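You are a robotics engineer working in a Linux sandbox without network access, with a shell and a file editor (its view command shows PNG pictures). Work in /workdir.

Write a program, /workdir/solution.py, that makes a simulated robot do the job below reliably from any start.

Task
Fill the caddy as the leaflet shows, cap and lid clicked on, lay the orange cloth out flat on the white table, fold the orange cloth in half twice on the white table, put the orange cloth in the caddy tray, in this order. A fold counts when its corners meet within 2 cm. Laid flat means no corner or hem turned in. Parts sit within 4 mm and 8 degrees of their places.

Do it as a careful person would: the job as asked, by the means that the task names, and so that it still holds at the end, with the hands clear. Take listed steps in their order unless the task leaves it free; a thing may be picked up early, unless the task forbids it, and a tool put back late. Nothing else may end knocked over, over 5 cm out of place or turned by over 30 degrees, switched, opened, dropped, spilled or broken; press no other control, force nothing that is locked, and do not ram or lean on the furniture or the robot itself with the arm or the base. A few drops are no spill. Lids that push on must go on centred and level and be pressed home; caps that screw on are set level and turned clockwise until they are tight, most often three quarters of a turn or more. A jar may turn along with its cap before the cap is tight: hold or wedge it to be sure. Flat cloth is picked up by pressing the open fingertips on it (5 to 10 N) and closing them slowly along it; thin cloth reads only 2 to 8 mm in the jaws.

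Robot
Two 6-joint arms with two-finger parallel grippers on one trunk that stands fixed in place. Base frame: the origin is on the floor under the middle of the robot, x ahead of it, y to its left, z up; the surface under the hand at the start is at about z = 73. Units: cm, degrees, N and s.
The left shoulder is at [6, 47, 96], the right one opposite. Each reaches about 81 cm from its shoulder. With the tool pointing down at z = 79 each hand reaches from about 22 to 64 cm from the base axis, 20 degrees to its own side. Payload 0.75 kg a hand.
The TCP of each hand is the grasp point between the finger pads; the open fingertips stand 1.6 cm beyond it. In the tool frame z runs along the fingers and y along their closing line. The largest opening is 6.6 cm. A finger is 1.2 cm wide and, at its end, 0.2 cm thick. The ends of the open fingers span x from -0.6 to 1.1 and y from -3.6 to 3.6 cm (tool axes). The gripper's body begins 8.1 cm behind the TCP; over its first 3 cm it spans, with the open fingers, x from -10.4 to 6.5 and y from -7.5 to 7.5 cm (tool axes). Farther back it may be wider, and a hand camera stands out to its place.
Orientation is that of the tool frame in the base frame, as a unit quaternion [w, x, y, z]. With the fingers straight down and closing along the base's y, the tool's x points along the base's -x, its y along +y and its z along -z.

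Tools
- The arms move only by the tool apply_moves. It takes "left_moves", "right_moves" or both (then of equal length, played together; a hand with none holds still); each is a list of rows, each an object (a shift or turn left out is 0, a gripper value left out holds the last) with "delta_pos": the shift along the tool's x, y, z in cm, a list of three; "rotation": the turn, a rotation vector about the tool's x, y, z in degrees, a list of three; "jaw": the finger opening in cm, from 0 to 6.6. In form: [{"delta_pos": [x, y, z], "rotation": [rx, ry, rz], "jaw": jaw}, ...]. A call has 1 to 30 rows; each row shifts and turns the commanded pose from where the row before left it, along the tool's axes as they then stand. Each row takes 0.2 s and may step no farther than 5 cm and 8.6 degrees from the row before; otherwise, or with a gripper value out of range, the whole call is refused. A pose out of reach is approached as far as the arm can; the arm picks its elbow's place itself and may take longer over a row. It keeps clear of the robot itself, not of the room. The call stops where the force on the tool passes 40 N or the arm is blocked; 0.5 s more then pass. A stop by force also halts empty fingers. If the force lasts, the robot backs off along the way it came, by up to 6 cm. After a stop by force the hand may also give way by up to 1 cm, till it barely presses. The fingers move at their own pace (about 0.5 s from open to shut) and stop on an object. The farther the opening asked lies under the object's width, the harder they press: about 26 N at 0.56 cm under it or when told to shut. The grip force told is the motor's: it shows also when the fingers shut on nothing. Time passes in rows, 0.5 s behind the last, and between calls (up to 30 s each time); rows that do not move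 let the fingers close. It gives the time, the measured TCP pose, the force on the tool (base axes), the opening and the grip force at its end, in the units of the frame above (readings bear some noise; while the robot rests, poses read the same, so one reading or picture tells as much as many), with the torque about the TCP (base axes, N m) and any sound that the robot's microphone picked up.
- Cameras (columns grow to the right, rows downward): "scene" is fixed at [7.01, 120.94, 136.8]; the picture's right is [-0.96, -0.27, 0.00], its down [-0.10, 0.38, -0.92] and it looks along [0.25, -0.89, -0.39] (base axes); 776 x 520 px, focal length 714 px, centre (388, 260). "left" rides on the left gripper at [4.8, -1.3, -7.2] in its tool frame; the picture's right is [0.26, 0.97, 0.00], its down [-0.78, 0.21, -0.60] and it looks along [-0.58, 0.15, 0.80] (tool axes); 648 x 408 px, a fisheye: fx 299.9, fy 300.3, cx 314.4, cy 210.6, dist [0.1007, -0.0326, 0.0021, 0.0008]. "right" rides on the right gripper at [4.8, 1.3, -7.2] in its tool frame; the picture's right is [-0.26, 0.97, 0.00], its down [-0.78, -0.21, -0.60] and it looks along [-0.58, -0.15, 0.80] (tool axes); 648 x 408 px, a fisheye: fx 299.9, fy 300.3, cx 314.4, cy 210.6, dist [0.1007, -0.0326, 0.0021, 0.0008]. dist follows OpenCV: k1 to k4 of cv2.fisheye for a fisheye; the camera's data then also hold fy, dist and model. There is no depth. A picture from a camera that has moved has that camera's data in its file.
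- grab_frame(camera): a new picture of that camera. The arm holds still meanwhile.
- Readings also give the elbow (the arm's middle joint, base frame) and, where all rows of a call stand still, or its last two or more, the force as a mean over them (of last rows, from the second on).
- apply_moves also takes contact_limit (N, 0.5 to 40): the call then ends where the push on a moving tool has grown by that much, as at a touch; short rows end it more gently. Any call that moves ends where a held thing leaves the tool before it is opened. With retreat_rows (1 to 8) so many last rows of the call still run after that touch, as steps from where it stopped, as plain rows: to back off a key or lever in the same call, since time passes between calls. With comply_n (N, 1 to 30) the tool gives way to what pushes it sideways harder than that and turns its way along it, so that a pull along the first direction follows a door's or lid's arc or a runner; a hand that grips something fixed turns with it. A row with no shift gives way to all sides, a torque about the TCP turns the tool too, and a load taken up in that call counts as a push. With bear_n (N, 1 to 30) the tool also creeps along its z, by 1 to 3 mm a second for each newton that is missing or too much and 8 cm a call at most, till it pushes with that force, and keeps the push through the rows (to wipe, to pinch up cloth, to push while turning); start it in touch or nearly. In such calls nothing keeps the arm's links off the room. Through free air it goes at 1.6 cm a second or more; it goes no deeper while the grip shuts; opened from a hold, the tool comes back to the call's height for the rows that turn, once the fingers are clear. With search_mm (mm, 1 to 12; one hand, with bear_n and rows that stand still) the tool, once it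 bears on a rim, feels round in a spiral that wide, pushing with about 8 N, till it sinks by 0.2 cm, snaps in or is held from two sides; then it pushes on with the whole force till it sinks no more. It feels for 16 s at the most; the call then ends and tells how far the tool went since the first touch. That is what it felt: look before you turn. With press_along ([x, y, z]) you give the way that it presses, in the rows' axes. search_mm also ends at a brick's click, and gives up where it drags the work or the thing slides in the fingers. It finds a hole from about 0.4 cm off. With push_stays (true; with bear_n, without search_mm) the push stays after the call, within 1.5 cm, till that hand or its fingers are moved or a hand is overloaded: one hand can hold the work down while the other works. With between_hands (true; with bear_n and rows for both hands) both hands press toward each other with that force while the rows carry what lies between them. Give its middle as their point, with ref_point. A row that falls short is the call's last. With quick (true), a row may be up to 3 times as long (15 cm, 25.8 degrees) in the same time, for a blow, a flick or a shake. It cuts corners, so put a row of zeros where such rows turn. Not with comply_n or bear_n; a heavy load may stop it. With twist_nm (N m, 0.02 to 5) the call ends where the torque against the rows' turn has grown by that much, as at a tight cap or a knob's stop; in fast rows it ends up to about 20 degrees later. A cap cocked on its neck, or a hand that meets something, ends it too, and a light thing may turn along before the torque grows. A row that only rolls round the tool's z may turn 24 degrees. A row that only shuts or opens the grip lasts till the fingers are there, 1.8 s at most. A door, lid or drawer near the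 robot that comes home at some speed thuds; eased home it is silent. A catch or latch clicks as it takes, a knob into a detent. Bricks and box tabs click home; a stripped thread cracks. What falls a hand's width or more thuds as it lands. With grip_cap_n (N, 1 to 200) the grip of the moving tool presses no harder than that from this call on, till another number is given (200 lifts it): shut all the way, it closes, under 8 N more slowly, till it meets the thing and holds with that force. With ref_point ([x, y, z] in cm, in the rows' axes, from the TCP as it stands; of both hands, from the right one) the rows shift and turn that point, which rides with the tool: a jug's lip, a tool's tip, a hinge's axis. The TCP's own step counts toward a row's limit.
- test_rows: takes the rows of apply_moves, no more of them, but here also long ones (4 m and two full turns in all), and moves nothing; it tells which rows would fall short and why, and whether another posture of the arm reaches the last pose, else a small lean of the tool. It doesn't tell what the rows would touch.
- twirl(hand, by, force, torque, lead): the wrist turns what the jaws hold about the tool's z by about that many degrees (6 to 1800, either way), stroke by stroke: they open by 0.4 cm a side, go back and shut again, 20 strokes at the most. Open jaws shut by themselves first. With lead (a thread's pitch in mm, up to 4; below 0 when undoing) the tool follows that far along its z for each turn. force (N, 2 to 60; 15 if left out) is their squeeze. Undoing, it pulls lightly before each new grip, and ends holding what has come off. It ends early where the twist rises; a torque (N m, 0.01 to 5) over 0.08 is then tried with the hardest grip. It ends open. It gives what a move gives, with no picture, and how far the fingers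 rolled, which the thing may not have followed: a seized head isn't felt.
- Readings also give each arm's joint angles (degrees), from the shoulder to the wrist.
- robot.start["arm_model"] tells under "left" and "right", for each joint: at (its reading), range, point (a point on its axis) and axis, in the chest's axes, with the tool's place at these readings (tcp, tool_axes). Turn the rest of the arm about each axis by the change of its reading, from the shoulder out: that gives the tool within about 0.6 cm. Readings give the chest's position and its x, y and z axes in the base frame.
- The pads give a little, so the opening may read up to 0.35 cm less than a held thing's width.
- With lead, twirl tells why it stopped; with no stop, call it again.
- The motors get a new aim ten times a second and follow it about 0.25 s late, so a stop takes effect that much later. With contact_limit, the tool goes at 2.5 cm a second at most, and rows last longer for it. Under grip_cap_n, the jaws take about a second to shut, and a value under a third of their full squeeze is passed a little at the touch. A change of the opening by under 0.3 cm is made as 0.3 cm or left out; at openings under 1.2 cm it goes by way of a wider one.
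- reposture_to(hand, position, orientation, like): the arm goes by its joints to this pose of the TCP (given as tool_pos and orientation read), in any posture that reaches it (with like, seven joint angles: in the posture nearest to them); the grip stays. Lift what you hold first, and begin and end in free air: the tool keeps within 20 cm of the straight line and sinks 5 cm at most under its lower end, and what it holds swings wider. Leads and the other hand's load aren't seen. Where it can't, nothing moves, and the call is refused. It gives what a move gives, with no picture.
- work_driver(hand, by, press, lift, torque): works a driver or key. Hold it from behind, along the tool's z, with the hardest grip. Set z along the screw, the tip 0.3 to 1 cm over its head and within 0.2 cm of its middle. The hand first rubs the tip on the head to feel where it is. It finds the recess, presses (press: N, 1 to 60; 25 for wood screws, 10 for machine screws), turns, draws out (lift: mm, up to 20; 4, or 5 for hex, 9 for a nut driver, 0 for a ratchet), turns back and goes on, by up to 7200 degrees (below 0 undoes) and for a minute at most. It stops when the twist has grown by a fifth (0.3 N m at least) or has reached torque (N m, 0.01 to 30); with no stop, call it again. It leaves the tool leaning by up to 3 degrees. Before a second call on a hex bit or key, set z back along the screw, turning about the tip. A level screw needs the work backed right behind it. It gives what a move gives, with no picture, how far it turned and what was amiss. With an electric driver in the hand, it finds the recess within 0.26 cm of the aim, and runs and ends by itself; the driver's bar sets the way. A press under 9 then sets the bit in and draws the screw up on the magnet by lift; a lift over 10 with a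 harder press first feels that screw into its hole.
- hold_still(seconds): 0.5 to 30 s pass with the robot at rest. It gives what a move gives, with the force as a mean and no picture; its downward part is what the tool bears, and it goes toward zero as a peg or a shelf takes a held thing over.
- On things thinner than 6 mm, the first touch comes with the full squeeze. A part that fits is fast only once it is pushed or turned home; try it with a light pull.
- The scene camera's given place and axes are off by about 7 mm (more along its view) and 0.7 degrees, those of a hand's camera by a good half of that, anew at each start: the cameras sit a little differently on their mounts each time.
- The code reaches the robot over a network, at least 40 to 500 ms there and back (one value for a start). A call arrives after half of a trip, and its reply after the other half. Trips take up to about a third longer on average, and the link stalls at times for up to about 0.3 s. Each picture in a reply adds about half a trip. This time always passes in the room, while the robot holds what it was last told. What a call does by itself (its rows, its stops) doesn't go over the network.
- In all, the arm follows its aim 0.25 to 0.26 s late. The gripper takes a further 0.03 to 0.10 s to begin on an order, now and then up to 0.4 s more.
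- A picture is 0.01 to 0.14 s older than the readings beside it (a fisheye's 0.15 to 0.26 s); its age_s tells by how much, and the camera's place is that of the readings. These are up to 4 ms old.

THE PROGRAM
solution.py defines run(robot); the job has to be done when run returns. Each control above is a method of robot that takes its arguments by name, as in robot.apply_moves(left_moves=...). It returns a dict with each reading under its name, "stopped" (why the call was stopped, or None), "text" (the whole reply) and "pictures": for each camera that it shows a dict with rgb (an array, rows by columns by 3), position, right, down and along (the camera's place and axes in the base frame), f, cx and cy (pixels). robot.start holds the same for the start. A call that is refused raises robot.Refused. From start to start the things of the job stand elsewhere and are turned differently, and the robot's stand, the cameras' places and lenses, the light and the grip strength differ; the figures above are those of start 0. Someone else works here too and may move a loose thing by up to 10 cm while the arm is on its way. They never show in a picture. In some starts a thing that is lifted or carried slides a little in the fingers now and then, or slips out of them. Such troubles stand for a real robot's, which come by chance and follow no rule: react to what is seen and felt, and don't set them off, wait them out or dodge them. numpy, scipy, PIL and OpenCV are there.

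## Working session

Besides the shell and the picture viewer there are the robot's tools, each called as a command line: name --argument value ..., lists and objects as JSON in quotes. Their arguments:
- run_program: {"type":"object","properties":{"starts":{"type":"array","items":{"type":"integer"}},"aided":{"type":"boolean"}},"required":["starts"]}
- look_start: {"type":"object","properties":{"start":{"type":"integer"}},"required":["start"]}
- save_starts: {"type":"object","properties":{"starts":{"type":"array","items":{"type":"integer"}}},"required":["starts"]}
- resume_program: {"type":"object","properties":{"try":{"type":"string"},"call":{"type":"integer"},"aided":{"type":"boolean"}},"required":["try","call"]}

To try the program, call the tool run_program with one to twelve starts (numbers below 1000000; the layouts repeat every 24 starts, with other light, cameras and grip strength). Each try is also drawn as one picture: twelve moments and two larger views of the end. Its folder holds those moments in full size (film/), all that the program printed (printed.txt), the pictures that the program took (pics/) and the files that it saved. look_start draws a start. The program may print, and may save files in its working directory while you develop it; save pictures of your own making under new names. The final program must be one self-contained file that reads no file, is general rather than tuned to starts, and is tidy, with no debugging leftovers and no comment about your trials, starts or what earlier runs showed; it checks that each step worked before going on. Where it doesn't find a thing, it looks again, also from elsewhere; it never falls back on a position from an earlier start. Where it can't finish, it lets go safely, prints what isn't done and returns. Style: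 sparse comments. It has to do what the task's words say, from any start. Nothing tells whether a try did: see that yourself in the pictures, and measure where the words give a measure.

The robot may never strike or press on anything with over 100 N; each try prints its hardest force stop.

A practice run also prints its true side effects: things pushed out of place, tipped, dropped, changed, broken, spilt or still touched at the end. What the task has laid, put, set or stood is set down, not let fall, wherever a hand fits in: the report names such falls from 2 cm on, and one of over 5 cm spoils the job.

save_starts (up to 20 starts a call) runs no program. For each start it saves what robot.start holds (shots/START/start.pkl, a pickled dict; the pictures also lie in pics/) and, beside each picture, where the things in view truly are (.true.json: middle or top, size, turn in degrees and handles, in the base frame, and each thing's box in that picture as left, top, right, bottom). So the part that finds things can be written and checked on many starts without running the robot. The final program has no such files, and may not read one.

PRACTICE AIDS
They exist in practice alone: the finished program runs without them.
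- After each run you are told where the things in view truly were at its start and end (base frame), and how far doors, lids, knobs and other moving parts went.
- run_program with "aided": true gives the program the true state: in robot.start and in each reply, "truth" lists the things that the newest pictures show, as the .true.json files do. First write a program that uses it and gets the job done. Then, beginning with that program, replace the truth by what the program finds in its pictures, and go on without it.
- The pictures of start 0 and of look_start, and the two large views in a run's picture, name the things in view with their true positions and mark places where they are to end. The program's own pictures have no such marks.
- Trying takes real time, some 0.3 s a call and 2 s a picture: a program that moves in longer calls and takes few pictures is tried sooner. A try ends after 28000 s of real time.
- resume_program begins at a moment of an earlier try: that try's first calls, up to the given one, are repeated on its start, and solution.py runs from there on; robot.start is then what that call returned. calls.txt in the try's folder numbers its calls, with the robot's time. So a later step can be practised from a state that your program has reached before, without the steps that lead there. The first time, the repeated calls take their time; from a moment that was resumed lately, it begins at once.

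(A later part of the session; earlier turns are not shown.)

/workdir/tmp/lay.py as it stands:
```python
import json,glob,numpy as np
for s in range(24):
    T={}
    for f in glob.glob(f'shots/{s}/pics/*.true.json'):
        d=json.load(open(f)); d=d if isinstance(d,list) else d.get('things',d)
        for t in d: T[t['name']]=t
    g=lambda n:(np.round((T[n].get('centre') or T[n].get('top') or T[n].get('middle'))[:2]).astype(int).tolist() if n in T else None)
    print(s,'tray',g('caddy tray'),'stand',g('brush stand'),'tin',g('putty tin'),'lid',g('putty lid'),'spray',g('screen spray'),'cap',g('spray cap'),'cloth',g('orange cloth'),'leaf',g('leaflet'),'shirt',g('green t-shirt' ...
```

View /workdir/tmp/m.png

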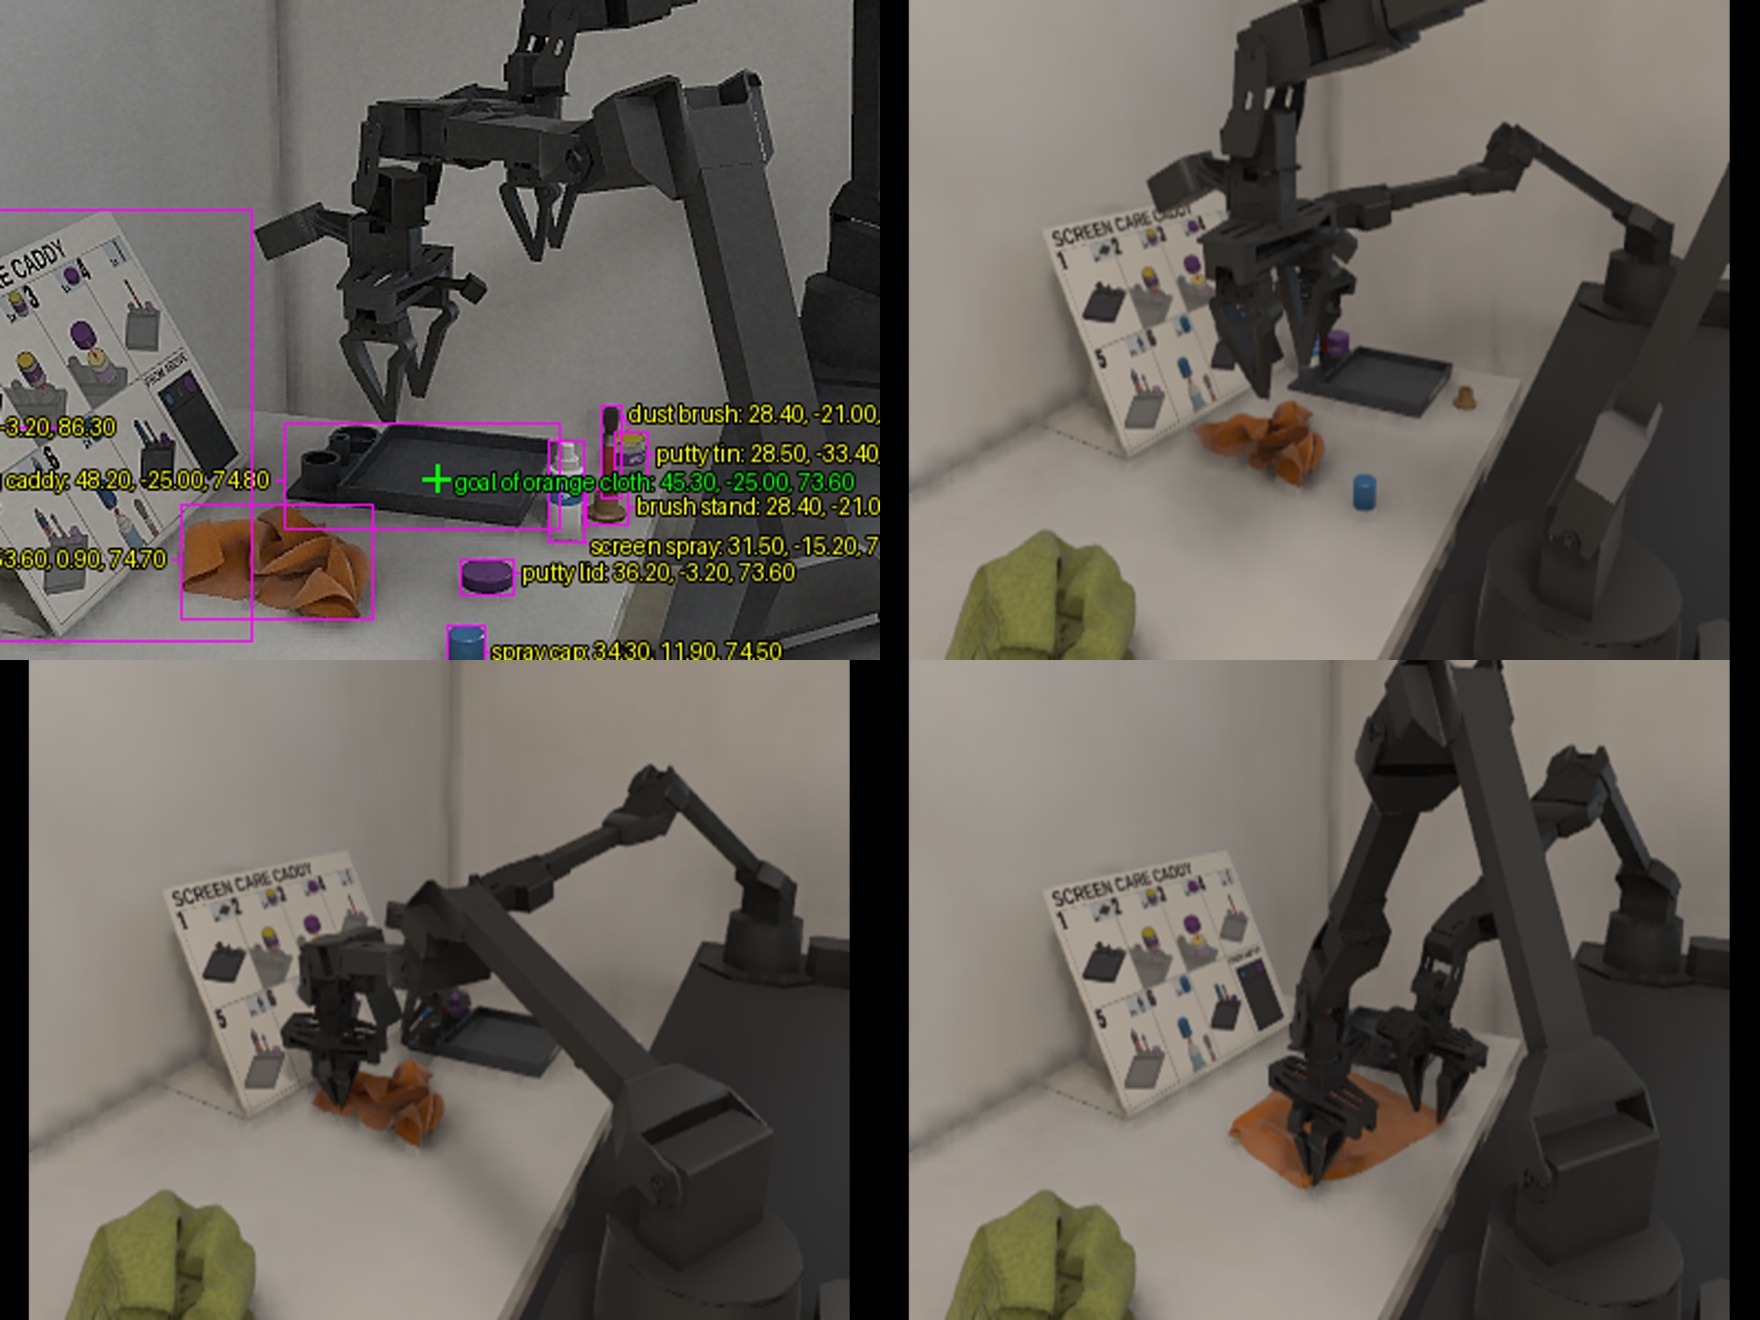

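```bash
cd /workdir && python3 tmp/lay.py | cut -c1-150; cat tmp/mock.py; cat tmp/ed.py; cat src/b_view.py
```

```text
0 tray [45, -25] stand [28, -21] tin [28, -33] lid [36, -3] spray [32, -15] cap [34, 12] cloth [54, 1] leaf [77, -3] shirt [50, 49] []
1 tray [45, -35] stand [32, -36] tin [32, -43] lid [42, -21] spray [29, -20] cap [29, -11] cloth [54, -11] leaf None shirt None []
2 tray [50, -30] stand [34, -34] tin [32, -24] lid [40, 3] spray [43, -12] cap [31, -13] cloth [58, -3] leaf None shirt None []
3 tray [50, -30] stand [36, -30] tin [36, -38] lid [34, -24] spray [39, -1] cap [44, -13] cloth [55, -5] leaf None shirt None []
4 tray [45, -20] stand [31, -21] tin [29, -28] lid [30, -11] spray [33, -3] cap [39, 4] cloth [49, 10] leaf [74, -4] shirt None []
5 tray [45, -20] stand [30, -16] tin [29, -27] lid [33, 6] spray [36, -4] cap [36, 15] cloth [53, 3] leaf None shirt None []
6 tray [45, -25] stand [29, -23] tin [29, -32] lid [37, 14] spray [29, -17] cap [33, -11] cloth [51, -2] leaf [76, -14] shirt None []
7 tray [45, -40] stand [30, -44] tin [34, -26] lid [31, -15] spray [39, -2] cap [29, -38] cloth [52, -17] leaf None shirt [50, 34] []
8 tray [45, -30] stand [31, -26] tin [30, -39] lid [38, 4] spray [36, -15] cap [38, -7] cloth [57, -8] leaf [74, -11] shirt None []
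9 tray [45, -35] stand [29, -37] tin [30, -44] lid [36, -20] spray [31, -27] cap [33, 2] cloth [53, -13] leaf None shirt [50, 39] []
10 tray [45, -35] stand [29, -35] tin [28, -42] lid [36, -12] spray [32, -6] cap [38, -20] cloth [51, -10] leaf None shirt None []
11 tray [45, -25] stand [30, -26] tin [30, -16] lid [31, -5] spray [42, -12] cap [32, -34] cloth [54, 0] leaf [74, -7] shirt None []
12 tray [50, -25] stand [36, -21] tin [34, -35] lid [46, 16] spray [38, -9] cap [32, -5] cloth [58, 1] leaf None shirt None []
13 tray [45, -25] stand [31, -25] tin [28, -33] lid [31, 3] spray [34, 15] cap [33, -6] cloth [49, 0] leaf None shirt None []
14 tray [45, -25] stand [31, -26] tin [28, -33] lid [29, -9] spray [32, -20] cap [34, -2] cloth [48, -2] leaf [76, -4] shirt None []
15 tray [45, -30] stand [31, -31] tin [31, -40] lid [29, 4] spray [40, -16] cap [28, -20] cloth [56, -8] leaf None shirt None []
16 tray [45, -40] stand [29, -41] tin [29, -49] lid [33, -15] spray [39, -8] cap [35, -27] cloth [53, -13] leaf [74, -23] shirt None []
17 tray [45, -20] stand [30, -19] tin [30, -29] lid [34, -2] spray [36, 5] cap [35, 15] cloth [51, 8] leaf [76, -1] shirt None []
18 tray [45, -35] stand [28, -32] tin [30, -47] lid [36, -2] spray [37, -21] cap [33, -14] cloth [51, -11] leaf None shirt None []
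19 tray [45, -30] stand [32, -29] tin [32, -37] lid [28, -11] spray [44, 4] cap [38, -13] cloth [54, -2] leaf [75, -19] shirt None []
20 tray [45, -25] stand [31, -29] tin [30, -14] lid [32, 0] spray [37, 8] cap [40, -8] cloth [53, 1] leaf [74, -14] shirt None []
21 tray [50, -30] stand [33, -26] tin [35, -41] lid [43, -12] spray [35, 0] cap [32, -12] cloth [61, -4] leaf [79, -16] shirt None []
22 tray [45, -30] stand [28, -30] tin [30, -37] lid [30, -1] spray [39, -14] cap [30, -14] cloth [53, -7] leaf [72, -20] shirt None []
23 tray [45, -25] stand [31, -22] tin [28, -33] lid [33, -6] spray [30, -14] cap [40, -11] cloth [53, -2] leaf [73, -11] shirt None []
from dev import *
import time
class Mock:
    class Refused(Exception): pass
    def __init__(s):
        s.start=pickle.load(open('shots/3/start.pkl','rb')); s.r={k:v for k,v in s.start.items() if k.startswith(('left_','right_'))}; s.n=0; s.worst={}; s.label=''; s.rows=0
    def apply_moves(s,**kw):
        for side in ('left','right'):
            p=vec(*s.r[side+'_tool_pos']); w,x,y,z=s.r[side+'_orientation']; R=Rotation.from_quat([x,y,z,w]).as_matrix(); arm=getattr(s.cell,side)
            for row in kw.get(side+'_moves',[]):
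                assert norm(row.get('delta_pos',[0]))<=5 and norm(row.get('rotation',[0]))<=8.6
                p=p+R@np.array(row.get('delta_pos',[0,0,0.])); R=R@turn(row.get('rotation',[0,0,0.]))
                if 'jaw' in row: assert 0<=row['jaw']<=6.6; s.r[side+'_finger_gap']=max(0.18,row['jaw'])
                if 'bear_n' not in kw:
                    q=arm.as_pose(p,R); o=s.worst.setdefault(s.label,[9,9,0]); o[0]=min(o[0],arm.spare(q)); o[1]=min(o[1],clearance(q,s.r[side+'_finger_gap'],s.balls)); o[2]=max(o[2],norm(q[4:]))
            if 'bear_n' in kw and side+'_moves' in kw: p[2]+=73-tip_of(arm.as_pose(p,R))[2]; arm.command=(p,R)
            s.r[side+'_tool_pos']=p.tolist(); s.r[side+'_orientation']=np.roll(Rotation.from_matrix(R).as_quat(),1).tolist()
        s.n+=1; s.rows+=max(len(kw.get(k,[])) for k in ('left_moves','right_moves')); return dict(s.r,text='',stopped=None)
POLY=[None]
def fake(view,points):
    m=np.zeros(points.shape[:2],np.uint8); cv2.fillPoly(m,[np.int32((POLY[0]-Sheet.LOW)[:,::-1]/Sheet.CELL*16)],1,8,4); return np.float32(m)
Sheet.cloth_in=staticmethod(fake); Arm.look=lambda s:None; Arm.SAG=np.zeros(6); Arm.PLAY=np.zeros(6); Cell.find_caddy=lambda *a:None
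def rect(x0,x1,y0,y1): return np.array([(x0,y0),(x1,y0),(x1,y1),(x0,y1)],float)
def setup(tx,ty):
    rb=Mock(); c=Cell(rb); rb.cell=c; c.caddy=Caddy((tx,ty),0)
    for p in c.parts: p.placed=True
    c.set_caddy(c.caddy); front=tx-20.5; back=front+37; left=ty+66
    c.fixtures += [(back + 1 + z / 2, y, TABLE + z, 1) for y in np.arange(ty-10, 40, 2) for z in range(0, 27, 2)]
    c.fixtures += [(x, left + 2 + z / 2, TABLE + z, 2) for x in np.arange(front + 12, back, 2) for z in range(0, 8, 2)]+[(tx-15,ty+4,74,2.2)]
    rb.balls=c.obstacles(); w=Folding(c); w.front,w.right_end,w.left_end=front,ty+9.5,left; c.park(*c.arms)
    return rb,c,w
def d(g): return '%s%s y%d s%d p%d'%(type(g).__name__[0],g.arm.side[0],g.q[3],g.skew,g.pitch)
if __name__=='__main__':
  for tx,ty in ((45.3,-20),(45.3,-25),(45.3,-40),(50.3,-25),(50.3,-30)):
    rb,c,w=setup(tx,ty); f=w.front; y=w.centre_for(27); t0=time.time(); print('tray',tx,ty,'y',y)
    G=[]; Handling.note_grasp=lambda s,g,a:G.append(d(g))
    yy=w.centre_for(38)
    for name,poly in (('tri',np.array([(f+25,yy+18.5),(f+25,yy-18.5),(f+6,yy)])),('square',rect(f+2.5,f+29.5,y-13.5,y+13.5)),('side tuck',rect(f+2.5,f+29.5,y-9,y+13.5)),('side tuck r',rect(f+2.5,f+29.5,y-13.5,y+9))):
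        POLY[0]=poly; rb.label='survey'; S=w.survey(); w.doubtful=f+27; rb.label=name
        g=next((p for p in w.pairs(S,0) if w.plan(S,p)),None)
        if g is None: print('  ',name,'NO PLAN'); continue
        w.take(g); real=w.holding
        span=norm(g[0].corner-g[1].corner)-3.4; w.holding=lambda gs:norm(c.left.tip-c.right.tip)<span+0.3 or sys._getframe(1).f_code.co_name!='spread' or sys._getframe(1).f_lineno>L0
        import inspect; src,l0=inspect.getsourcelines(Spreading.spread); L0=l0+5
        w.spread(g); w.holding=real; print('  ',name,G,[x.corner.round() for x in g],round(g[0].spin)); G.clear()
    n=f+(2.8 if tx<48 else 1.5)
    POLY[0]=rect(n,n+27,y-13.5,y+13.5); rb.label='survey'; S=w.survey(); rb.label='fold1'; r=w.first_fold(S); print('   flat',w.is_flat(S),bool(r))
    if r: w.turn_over(*r)
    POLY[0]=rect(n,n+13.2,y-13.5,y+13.5); rb.label='survey'; S=w.survey(); rb.label='fold2'; print('   ',w.folded(S,27),w.second_fold(S))
    POLY[0]=rect(n,n+13.2,y+0.3,y+13.5); rb.label='survey'; S=w.survey(); rb.label='stow'; print('   ',w.folded(S,13.5),w.stow(S),G)
    print('   ',{k:np.round(v,1).tolist() for k,v in rb.worst.items()},rb.rows,round(time.time()-t0))
def sub(path, old, new):
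    s=open(path).read(); assert s.count(old)==1,(path,old,s.count(old)); open(path,'w').write(s.replace(old,new))


# ---------------------------------------------------------------- pictures

COLOURS = {'red': (3, 9, 0.35), 'orange': (23.5, 9, 0.33), 'yellow': (52, 8, 0.45), 'blue': (209, 12, 0.33),
           'purple': (275, 20, 0.25)}  # hue, its tolerance, least saturation


class View:
    """A picture and the pose of the camera that took it."""

    def __init__(self, picture):
        self.rgb = cv2.GaussianBlur(np.asarray(picture['rgb'], np.float32), (0, 0), 0.8)
        self.grey = self.rgb.mean(2)
        u, _, vt = np.linalg.svd(np.column_stack([picture['right'], picture['down'], picture['along']]))
        self.R, self.p = u @ vt, vec(*picture['position'])
        self.focal = vec(picture['f'], picture.get('fy', picture['f']))
        self.centre = vec(picture['cx'], picture['cy'])
        self.angle = np.linspace(0, 1.5, 600)
        if picture.get('model') == 'fisheye':
            self.radius = self.angle * np.polyval(np.r_[np.ravel(picture['dist'])[::-1], 1], self.angle ** 2)
        else:
            self.radius = np.tan(self.angle)
        rows, cols = np.indices(self.grey.shape)
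        self.clear = np.hypot((cols - self.centre[0]) / self.focal[0], (rows - self.centre[1]) / self.focal[1]) < 1.08
        self.clear[:2] = self.clear[-2:] = self.clear[:, :2] = self.clear[:, -2:] = False
        px = self.rgb[::4, ::4][self.clear[::4, ::4]]
        plain = np.ptp(px, axis=1) < 0.35 * px.max(1) + 1
        px = px[plain] if plain.sum() > 200 else px
        self.white = np.median(px[px.mean(1) >= np.percentile(px.mean(1), 70)], 0) + 1
        self.hsv = cv2.cvtColor((self.rgb / self.white).astype(np.float32), cv2.COLOR_RGB2HSV)

    def tint(self, colour):
        """How strongly each pixel shows a colour."""
        if colour == 'white':
            return 0.5 * (1 - self.hsv[..., 1]) * self.hsv[..., 2]
        hue, tolerance, _ = COLOURS[colour]
        off = np.abs(wrap(self.hsv[..., 0] - hue)) / tolerance
        return self.hsv[..., 1] * self.hsv[..., 2] * np.clip(2 - off, 0, 1)

    def mask(self, colour):
        hue, tolerance, least = COLOURS[colour]
        h, s, v = np.moveaxis(self.hsv, -1, 0)
        return (np.abs(wrap(h - hue)) < tolerance) & (s > least) & (s * v > 0.07)

    def image_of(self, local):
        r = np.hypot(local[..., 0], local[..., 1]) + 1e-9
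        scale = np.interp(np.arctan2(r, local[..., 2]), self.angle, self.radius) / r
        return self.centre + self.focal * local[..., :2] * scale[..., None]

    def pixels(self, points):
        return self.image_of((np.asarray(points, float) - self.p) @ self.R)

    def rays(self, pixels):
        q = (np.asarray(pixels, float) - self.centre) / self.focal
        r = np.hypot(q[..., 0], q[..., 1]) + 1e-9
        angle = np.interp(r, self.radius, self.angle)
        return np.concatenate([q * (np.sin(angle) / r)[..., None], np.cos(angle)[..., None]], -1) @ self.R.T

    def on_level(self, pixels, z):
        d = self.rays(pixels)
        return self.p + d * ((z - self.p[2]) / np.minimum(d[..., 2], -1e-3))[..., None]

    def sees(self, pixels):
        return sample(self.clear.view(np.uint8), pixels, cv2.INTER_NEAREST) > 0


def sample(image, pixels, mode=cv2.INTER_LINEAR):
    q = np.asarray(pixels, np.float32)
    flat = q.reshape(-1, 2)
    padded = np.zeros((max(1, -(-len(flat) // 256)) * 256, 2), np.float32)
    padded[:len(flat)] = flat
    out = cv2.remap(image, padded.reshape(-1, 256, 2), None, mode)
    return out.reshape(-1, *image.shape[2:])[:len(flat)].reshape(q.shape[:-1] + image.shape[2:])


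def segment(a, b, step):
    """Points along a line, each with a close neighbour that gives its direction."""
    a, b = np.asarray(a, float), np.asarray(b, float)
    n = max(2, int(norm(b - a) / step))
    points = a + np.outer((np.arange(n) + 0.5) / n, b - a)
    return np.stack([points, points + 0.01 * unit(b - a)], 1)


def arc(centre, radius, start=0.0, end=2 * math.pi, n=48):
    a = (start + (end - start) * (np.arange(n) + 0.5) / n)[:, None] + vec(0, 0.01 * np.sign(end - start))
    return centre + radius * np.stack([np.cos(a), np.sin(a), 0 * a], -1)


def normals_of(pairs):
    t = pairs[:, 1] - pairs[:, 0]
    return np.column_stack([t[:, 1], -t[:, 0]]) / (np.linalg.norm(t, axis=1, keepdims=True) + 1e-12)


def nearest_edges(image, pixels, normals, signs, reach, least):
    """Offset along each normal to the best step of the given sign, and whether there is one."""
    steps = np.arange(-reach - 2, reach + 3)
    profile = sample(image, pixels[:, None] + steps[None, :, None] * normals[:, None])
    slope = (profile[:, 2:] - profile[:, :-2]) * np.reshape(signs, (-1, 1))
    left, mid, right = slope[:, :-2], slope[:, 1:-1], slope[:, 2:]
    steps = steps[2:-2]
    peaks = np.where((mid >= left) & (mid > right) & (mid > least), np.sqrt(np.abs(mid)), 0)
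    peaks = peaks * np.exp(-0.5 * (steps / (0.6 * reach + 0.5)) ** 2)
    k, rows = peaks.argmax(1), np.arange(len(pixels))
    a, b, c = left[rows, k], mid[rows, k], right[rows, k]
    return steps[k] + np.clip(0.5 * (c - a) / np.maximum(2 * b - a - c, 1e-6), -0.5, 0.5), peaks[rows, k] > 0


def fit_edges(image, edges, x, prior, reaches, least):
    """Fits parameters x so that a model's edges lie on the picture's.

    edges(x) gives the signs of the edges in view and a function from parameters to their pixel pairs.
    prior is (mean, spread) of x. Gives x, the share of edge points that fit, and their number.
    """
    x = np.array(x, float)
    mean, spread = (np.asarray(a, float) for a in prior)
    share, count = 0.0, 0
    for reach in reaches:
        signs, place = edges(x)
        if len(signs) < 8:
            return x, 0.0, 0
        pairs = place(x)
        base, normals = pairs[:, 0], normals_of(pairs)
        offset, found = nearest_edges(image, base, normals, signs, reach, least)
        jac = np.column_stack([((place(x + 1e-3 * e)[:, 0] - base) * normals).sum(1) / 1e-3 for e in np.eye(len(x))])
        step, miss = np.zeros(len(x)), offset
        for width in (reach, 0.5 * reach, 0.3 * reach, 0.2 * reach + 0.2):
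            w = found / (1 + (miss / width) ** 2) ** 2 / (0.15 * reach + 0.7) ** 2
            step = np.linalg.solve(jac.T @ (w[:, None] * jac) + np.diag(spread ** -2),
                                   jac.T @ (w * offset) + (mean - x) * spread ** -2)
            miss = offset - jac @ step
        x = x + step
        count = int((found & (np.abs(miss) < 1.2)).sum())
        share = count / len(signs)
    return x, share, count
```

```bash
cd /workdir; wc -l src/*.py exp/*.py; cat src/a_core.py src/d_arm.py
```

```text
    79 src/a_core.py
   135 src/b_view.py
   355 src/c_models.py
   289 src/d_arm.py
   148 src/e_cell.py
   111 src/f_sheet.py
   309 src/g_cloth.py
   109 src/h_fold.py
   317 src/i_fill.py
    29 exp/c1.py
    24 exp/c2.py
    58 exp/c3.py
    22 exp/c4.py
    32 exp/c5.py
    48 exp/clothlog.py
    74 exp/common.py
    17 exp/e1.py
    17 exp/e2.py
    26 exp/e3.py
    51 exp/f1.py
    43 exp/f2.py
    45 exp/f3.py
    51 exp/f4.py
    83 exp/f5.py
    65 exp/f6.py
   105 exp/f7.py
    19 exp/f8.py
    20 exp/g1.py
    12 exp/p1.py
    14 exp/p2.py
    33 exp/scoop.py
  2740 total
import itertools
import math

import cv2
import numpy as np
from scipy import ndimage
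from scipy.optimize import least_squares
from scipy.spatial.transform import Rotation

UP = np.array([0.0, 0.0, 1.0])
TABLE = 73.0
UPPER_ARM, FOREARM, HAND, LOWEST_RISE = 30.59, 30.0, 19.97, 8.7


class Trouble(Exception):
    """A step that cannot be finished."""


def vec(*a):
    return np.array(a, float)


def norm(v):
    return float(np.linalg.norm(v))


def unit(v):
    return np.asarray(v, float) / max(norm(v), 1e-9)


def capped(v, length):
    return unit(v) * min(norm(v), length)


def at(xy, z):
    return vec(xy[0], xy[1], z)


def wrap(a, period=360.0):
    return (a + period / 2) % period - period / 2


def heading(v):
    return math.degrees(math.atan2(v[1], v[0]))


def toward(angle):
    return vec(math.cos(math.radians(angle)), math.sin(math.radians(angle)))


def turn(rotvec_deg):
    return Rotation.from_rotvec(np.radians(rotvec_deg)).as_matrix()


def turn_of(matrix):
    return np.degrees(Rotation.from_matrix(matrix).as_rotvec())


def tipped(tilt):
    return turn([tilt[1], -tilt[0], 0])


def attitude(yaw, tilt=(0, 0)):
    """Tool axes. The camera looks toward yaw; the fingers are tipped toward tilt, by its length in degrees."""
    return tipped(tilt) @ turn([0, 0, yaw]) @ np.diag([-1.0, 1.0, -1.0])


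def angles_of(R):
    tilt = math.degrees(math.acos(np.clip(-R[2, 2], -1, 1))) * unit(R[:2, 2])
    return heading(-(tipped(tilt).T @ R)[:, 0]), tilt


def pose(p, yaw, tilt=(0, 0)):
    """A hand's pose as six numbers that may be interpolated."""
    return np.r_[p, yaw, tilt].astype(float)


def axes(q):
    return attitude(q[3], q[4:])


# ---------------------------------------------------------------- the arms

def raised(q, by):
    return q + vec(0, 0, by, 0, 0, 0)


def tip_of(q):
    return q[:3] + axes(q) @ PAD


def tip_pose(p, yaw, tilt=(0, 0)):
    return pose(p - attitude(yaw, tilt) @ PAD, yaw, tilt)


def clearance(q, gap, balls):
    """Least distance from the hand at a pose to balls (x, y, z, radius)."""
    x, y, z = ((balls[:, :3] - q[:3]) @ axes(q)).T
    y, back = np.abs(y), np.clip(PAD[2] - z, 0, 7)

    def box(x0, x1, y0, y1, end):
        return np.linalg.norm([np.maximum(np.maximum(x0 - x, x - x1), 0), np.maximum(np.maximum(y0 - y, y - y1), 0),
                               np.maximum(z - end, 0)], axis=0)

    fingers = box(-0.16 - 0.4 * back, 0.83 + 0.31 * back, gap / 2, gap / 2 + 0.25 + 0.41 * back, PAD[2])
    body = np.minimum.reduce([box(-3.5, 3.5, 0, 7.5, -8), box(-10.4, 0, 0, 3.2, -8), box(0, 6.5, 0, 3.2, -6.3)])
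    return float((np.minimum(fingers, body) - balls[:, 3]).min())


def hand_balls(q):
    balls = np.array([(0, 0, -1, 2.8), (0, 0, -5.5, 4), (0, 5, -10, 3), (0, -5, -10, 3), (-7.5, 0, -11, 3.3),
                      (4, 0, -9, 2.8), (0, 0, -12, 4.5), (0, 0, -19, 4.5)])
    return np.column_stack([q[:3] + balls[:, :3] @ axes(q).T, balls[:, 3]])


class Arm:
    """One arm. Poses are true ones: the readings, corrected for the offsets of the joints."""
    PLAY = vec(0.28, 0.8, 0.4, 0.22, 0.17, 0.4)  # degrees by which friction lets each joint trail its command
    SAG = vec(0, -0.4, 0, 0, 0, 0)

    def __init__(self, rig, side):
        self.rig, self.side, self.sign = rig, side, 1 if side == 'left' else -1
        self.shoulder = vec(*rig.robot.start['arm_model'][side]['point'][1]) + rig.robot.start['chest position']
        self.mount = Mount(side)
        self.offsets, self.sag = np.zeros(6), self.SAG
        self.read(rig.robot.start)
        self.sync()

    def read(self, reply):
        w, x, y, z = reply[self.side + '_orientation']
        self.reading = vec(*reply[self.side + '_tool_pos']), Rotation.from_quat([x, y, z, w]).as_matrix()
        self.gap, self.force = reply[self.side + '_finger_gap'], vec(*reply[self.side + '_force'])

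    def sync(self):
        self.command = self.reading

    def bound_drift(self):
        """In free air the command lies no farther from the reading than load and friction can hold the arm."""
        lag = self.joints_to(*self.command)
        excess = self.levers(*self.reading) @ (lag - np.clip(lag, self.SAG - self.PLAY - 0.9, self.SAG + self.PLAY + 0.9))
        self.command = self.command[0] - excess[:3], turn(-excess[3:]) @ self.command[1]
        self.sag = np.clip(np.clip(self.SAG, lag - self.PLAY, lag + self.PLAY), -1.1, 1.1)

    def links(self, p, R):
        """Wrist and elbow from the shoulder, and the axes of the six joints, with the tool at a pose."""
        wrist = p - HAND * R[:, 2] - self.shoulder
        out, side = unit(wrist[:2]), unit(vec(-wrist[1], wrist[0], 0))
        bent = math.degrees(math.acos(min(1.0, norm(wrist) / (UPPER_ARM + FOREARM))))
        r, z = UPPER_ARM * toward(heading((norm(wrist[:2]), wrist[2])) + bent)
        forearm = unit(wrist - at(r * out, z))
        return wrist, at(r * out, z), np.array([UP, side, side, forearm, unit(np.cross(forearm, R[:, 2])), R[:, 2]])

    def levers(self, p, R):
        """The shift and the turn of the tool for a degree of each joint."""
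        wrist, elbow, joints = self.links(p, R)
        arms = p - self.shoulder - np.array([0 * wrist, 0 * wrist, elbow, wrist, wrist, wrist])
        return np.hstack([np.radians(np.cross(joints, arms)), joints]).T

    def true(self, p, R):
        error = self.levers(p, R) @ self.offsets
        return p + error[:3], turn(error[3:]) @ R

    def told(self, q, rounds=3):
        """What the robot reads when the hand is truly at a pose."""
        goal = p, R = q[:3], axes(q)
        for _ in range(rounds):
            error = self.levers(p, R) @ self.offsets
            p, R = goal[0] - error[:3], turn(-error[3:]) @ goal[1]
        return p, R

    def as_pose(self, p, R):
        yaw, tilt = angles_of(R)
        return pose(p, self.yaw_at(p, yaw), tilt)

    @property
    def now(self):
        return self.as_pose(*self.true(*self.reading))

    @property
    def aim(self):
        return self.as_pose(*self.true(*self.command))

    @property
    def tip(self):
        return tip_of(self.now)

    def azimuth(self, p):
        return heading(p[:2] - self.shoulder[:2])

    def yaw_at(self, p, yaw):
        return self.azimuth(p) + wrap(yaw - self.azimuth(p))

    def spare(self, q):
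        """By about how many cm a pose lies within reach and within the wrist's ranges."""
        p, R = self.told(q, 1)
        wrist, _, (_, side, _, forearm, hinge, along) = self.links(p, R)
        bend, roll = (math.degrees(math.acos(np.clip(c, -1, 1))) for c in (forearm @ along, hinge @ side))
        yaw = q[3] - self.azimuth(q)
        spin = yaw + wrap(heading((hinge @ R[:, 1], -hinge @ R[:, 0])) - yaw)
        r, z = norm(wrist[:2]), wrist[2]
        outer = UPPER_ARM + FOREARM - norm(wrist)
        if heading((r, z)) < LOWEST_RISE and r > UPPER_ARM:
            outer = FOREARM - norm(vec(r, z) - UPPER_ARM * toward(LOWEST_RISE))
        return min(outer, norm(wrist) - 16, (bend - 15) / 5, (124 - bend) / 3, (140 - roll) / 8, (172 - abs(spin)) / 5)

    def eased(self, q, spare=1.0, most=70):
        """The pose, leaned outward about the fingertips as far as is needed to reach it."""
        tip, best = tip_of(q), (self.spare(q), q)
        for lean in np.arange(1.5, min(most, 38 + 3 * (tip[2] - TABLE)) - norm(q[4:]), 1.5):
            if best[0] >= spare:
                break
            leaned = tip_pose(tip, q[3], q[4:] + lean * toward(self.azimuth(tip)))
            best = max(best, (self.spare(leaned), leaned), key=lambda option: option[0])
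        return best[1]

    def tip_at(self, p, yaw=None, tilt=(0, 0)):
        return self.eased(tip_pose(p, self.azimuth(p) if yaw is None else self.yaw_at(p, yaw), tilt))

    def viewing(self, target, height, yaw, tilt=(0, 0)):
        """A pose that shows the target just short of the gap between the fingers, the camera so far above it."""
        R = attitude(yaw, tilt)
        ray = R @ self.mount.R @ vec(0, -0.25, 1)
        return pose(target + ray * height / ray[2] - R @ self.mount.p, yaw, tilt)

    def rows(self, poses, jaw=None):
        rows = []
        for q in poses:
            (p0, R0), (p, R) = self.command, self.told(q)
            shift, spin = capped((p - p0) @ R0, 4.98), capped(turn_of(R0.T @ R), 8.55)
            row = {'delta_pos': shift.tolist(), 'rotation': spin.tolist()}
            rows.append(row if jaw is None else dict(row, jaw=float(jaw)))
            self.command = p0 + R0 @ shift, R0 @ turn(spin)
        return rows

    def go(self, *way, **options):
        return self.rig.go({self: way}, **options)

    def fly(self, *way, **options):
        """A long move through free air; by the joints if the wrist cannot follow the straight way."""
        stopped = self.go(*way, step=4.8, rest=1, **options)
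        if stopped == 'out of reach':
            p, R = self.told(raised(way[-1], max(0, TABLE + 22 - way[-1][2])))
            try:
                self.read(self.rig.robot.reposture_to(hand=self.side, position=p.tolist(), like=[0, 20, 0, 80, 0, 80, 0],
                                                      orientation=np.roll(Rotation.from_matrix(R).as_quat(), 1).tolist()))
            except self.rig.robot.Refused:
                return stopped
            self.sync()
            stopped = self.go(way[-1], rest=1, **options)
        self.bound_drift()
        return stopped

    def joints_to(self, p, R):
        return np.linalg.solve(self.levers(*self.reading), np.r_[p - self.reading[0], turn_of(R @ self.reading[1].T)])

    def led(self, q):
        """The way to a near pose, each joint given the lead that its friction and its load take up."""
        wanted = self.joints_to(*self.told(q))
        lead = self.levers(*self.reading) @ (self.sag + self.PLAY * np.clip(wanted / 0.1, -1, 1))
        return [self.as_pose(end[:3] + lead[:3], turn(lead[3:]) @ axes(end)) for end in (self.now, q)]

    def learn_sag(self, before):
        moved, lag = -self.joints_to(*before), self.joints_to(*self.command)
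        sag = self.sag + np.where(np.abs(moved) > 0.3, 0.6, 0) * (lag - self.PLAY * np.sign(moved) - self.sag)
        self.sag = np.clip(np.clip(sag, lag - self.PLAY, lag + self.PLAY), -1.1, 1.1)

    def creep(self, q, step=0.4, free=True):
        return self.rig.creep({self: q}, step, free)

    def settle(self, q, within, tries=3):
        for _ in range(tries):
            self.creep(q, max(0.3, norm(q[:3] - self.now[:3]) / 4))
            miss = tip_of(q) - self.tip
            if norm(miss[:2]) < within and abs(miss[2]) < 0.25:
                return

    def note_settle(self, *a):
        pass

    def jaw(self, opening, **options):
        return self.go(self.aim, jaw=opening, **options)

    def press(self, force, poses=(), rest=0, jaws=(), **options):
        """Bears down with a force: at rest, then through poses, then while the jaws move."""
        along = -axes(self.aim)[2]
        down = self.command[1] @ along
        rows = [{}] * rest + self.rows(poses) + [{'jaw': float(j), 'delta_pos': [0, 0, 0.002]} for j in jaws]
        stopped = self.rig.play({self: rows}, bear_n=force, press_along=along.tolist(), **options)
        if not stopped:
            p, R = self.command
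            self.command = p + down * ((self.reading[0] - p) @ down + 0.2 + force / 15), R
        return stopped

    def unload(self):
        """Ends a push: the stop at a touch makes the robot take the measured pose as its command."""
        self.rig.play({self: [{'delta_pos': (-0.3 * UP @ self.command[1]).tolist()}] * 8}, contact_limit=0.5)
        self.sync()

    def look(self):
        return self.placed(View(self.rig.robot.grab_frame(camera=self.side)['pictures'][self.side]))

    def placed(self, view):
        if self.mount.share < 0.85 and self.gap > 6:
            self.mount.measure(view, self.gap)
        view.arm, view.reading, view.whole = self, self.reading, view.clear
        view.clear = view.clear & ~self.mount.fingers(view, self.gap)
        return self.reckon(view)

    def reckon(self, view, error=np.zeros(6)):
        """Sets a view's pose by the readings that it was taken at."""
        p, R = self.true(*view.reading)
        R = turn(error[3:]) @ R
        view.R, view.p = R @ self.mount.R, p + error[:3] + R @ self.mount.p
        return view

    def error_in(self, view):
        """By how much the readings miss a view that was placed by the caddy."""
        R = view.R @ self.mount.R.T
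        return np.r_[view.p - R @ self.mount.p - view.reading[0], turn_of(R @ view.reading[1].T)]


def in_steps(paths, cm, degrees):
    fine = {arm: path[:1] for arm, path in paths.items()}
    for goals in list(zip(*paths.values()))[1:]:
        spans = [goal - fine[arm][-1] for arm, goal in zip(paths, goals)]
        n = max(1, *(math.ceil(max(norm(s[:3]) / cm, norm(s[3:]) / degrees)) for s in spans))
        for arm, span in zip(paths, spans):
            fine[arm] += [fine[arm][-1] + span * k / n for k in range(1, n + 1)]
    return fine


class Rig:
    def __init__(self, robot):
        self.robot = robot
        self.left, self.right = Arm(self, 'left'), Arm(self, 'right')
        self.arms = (self.left, self.right)
        self.heard, self.clicked = '', False

    def go(self, ways, step=4.0, jaw=None, rest=0, **options):
        """Moves hands through equally many poses, in time with each other. Gives why it stopped, or None."""
        paths = in_steps({arm: [arm.aim, *way] for arm, way in ways.items()}, step, 7.0)
        paths = in_steps({arm: path[:1] + [arm.eased(q, 0.5) for q in path[1:]] for arm, path in paths.items()}, 4.9, 8.2)
        return self.play({arm: arm.rows(path[1:] + [path[-1]] * rest, jaw) for arm, path in paths.items()}, **options)

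    def creep(self, goals, step, free=True):
        """A short, slow and exact move. free: nothing is touched on the way."""
        before = {arm: arm.reading for arm in goals}
        stopped = self.go({arm: arm.led(q) for arm, q in goals.items()}, step=step)
        for arm, q in goals.items():
            if free and not stopped:
                arm.learn_sag(before[arm])
            arm.note_settle(tip_of(q) - arm.tip)
        return stopped

    def play(self, rows, **options):
        self.heard = ''
        for k in range(0, max(map(len, rows.values())), 30):
            reply = self.robot.apply_moves(**{arm.side + '_moves': r[k:k + 30] for arm, r in rows.items()}, **options)
            self.heard += reply['text']
            self.clicked |= any(word in str(reply.get('heard')) for word in ('snap', 'click'))
            stopped = reply['stopped'] or ('out of reach' if 'out of reach' in reply['text'] else None)
            for arm in self.arms:
                arm.read(reply)
                if arm in rows and stopped:
                    arm.sync()
            if stopped:
                return stopped
        return None
```

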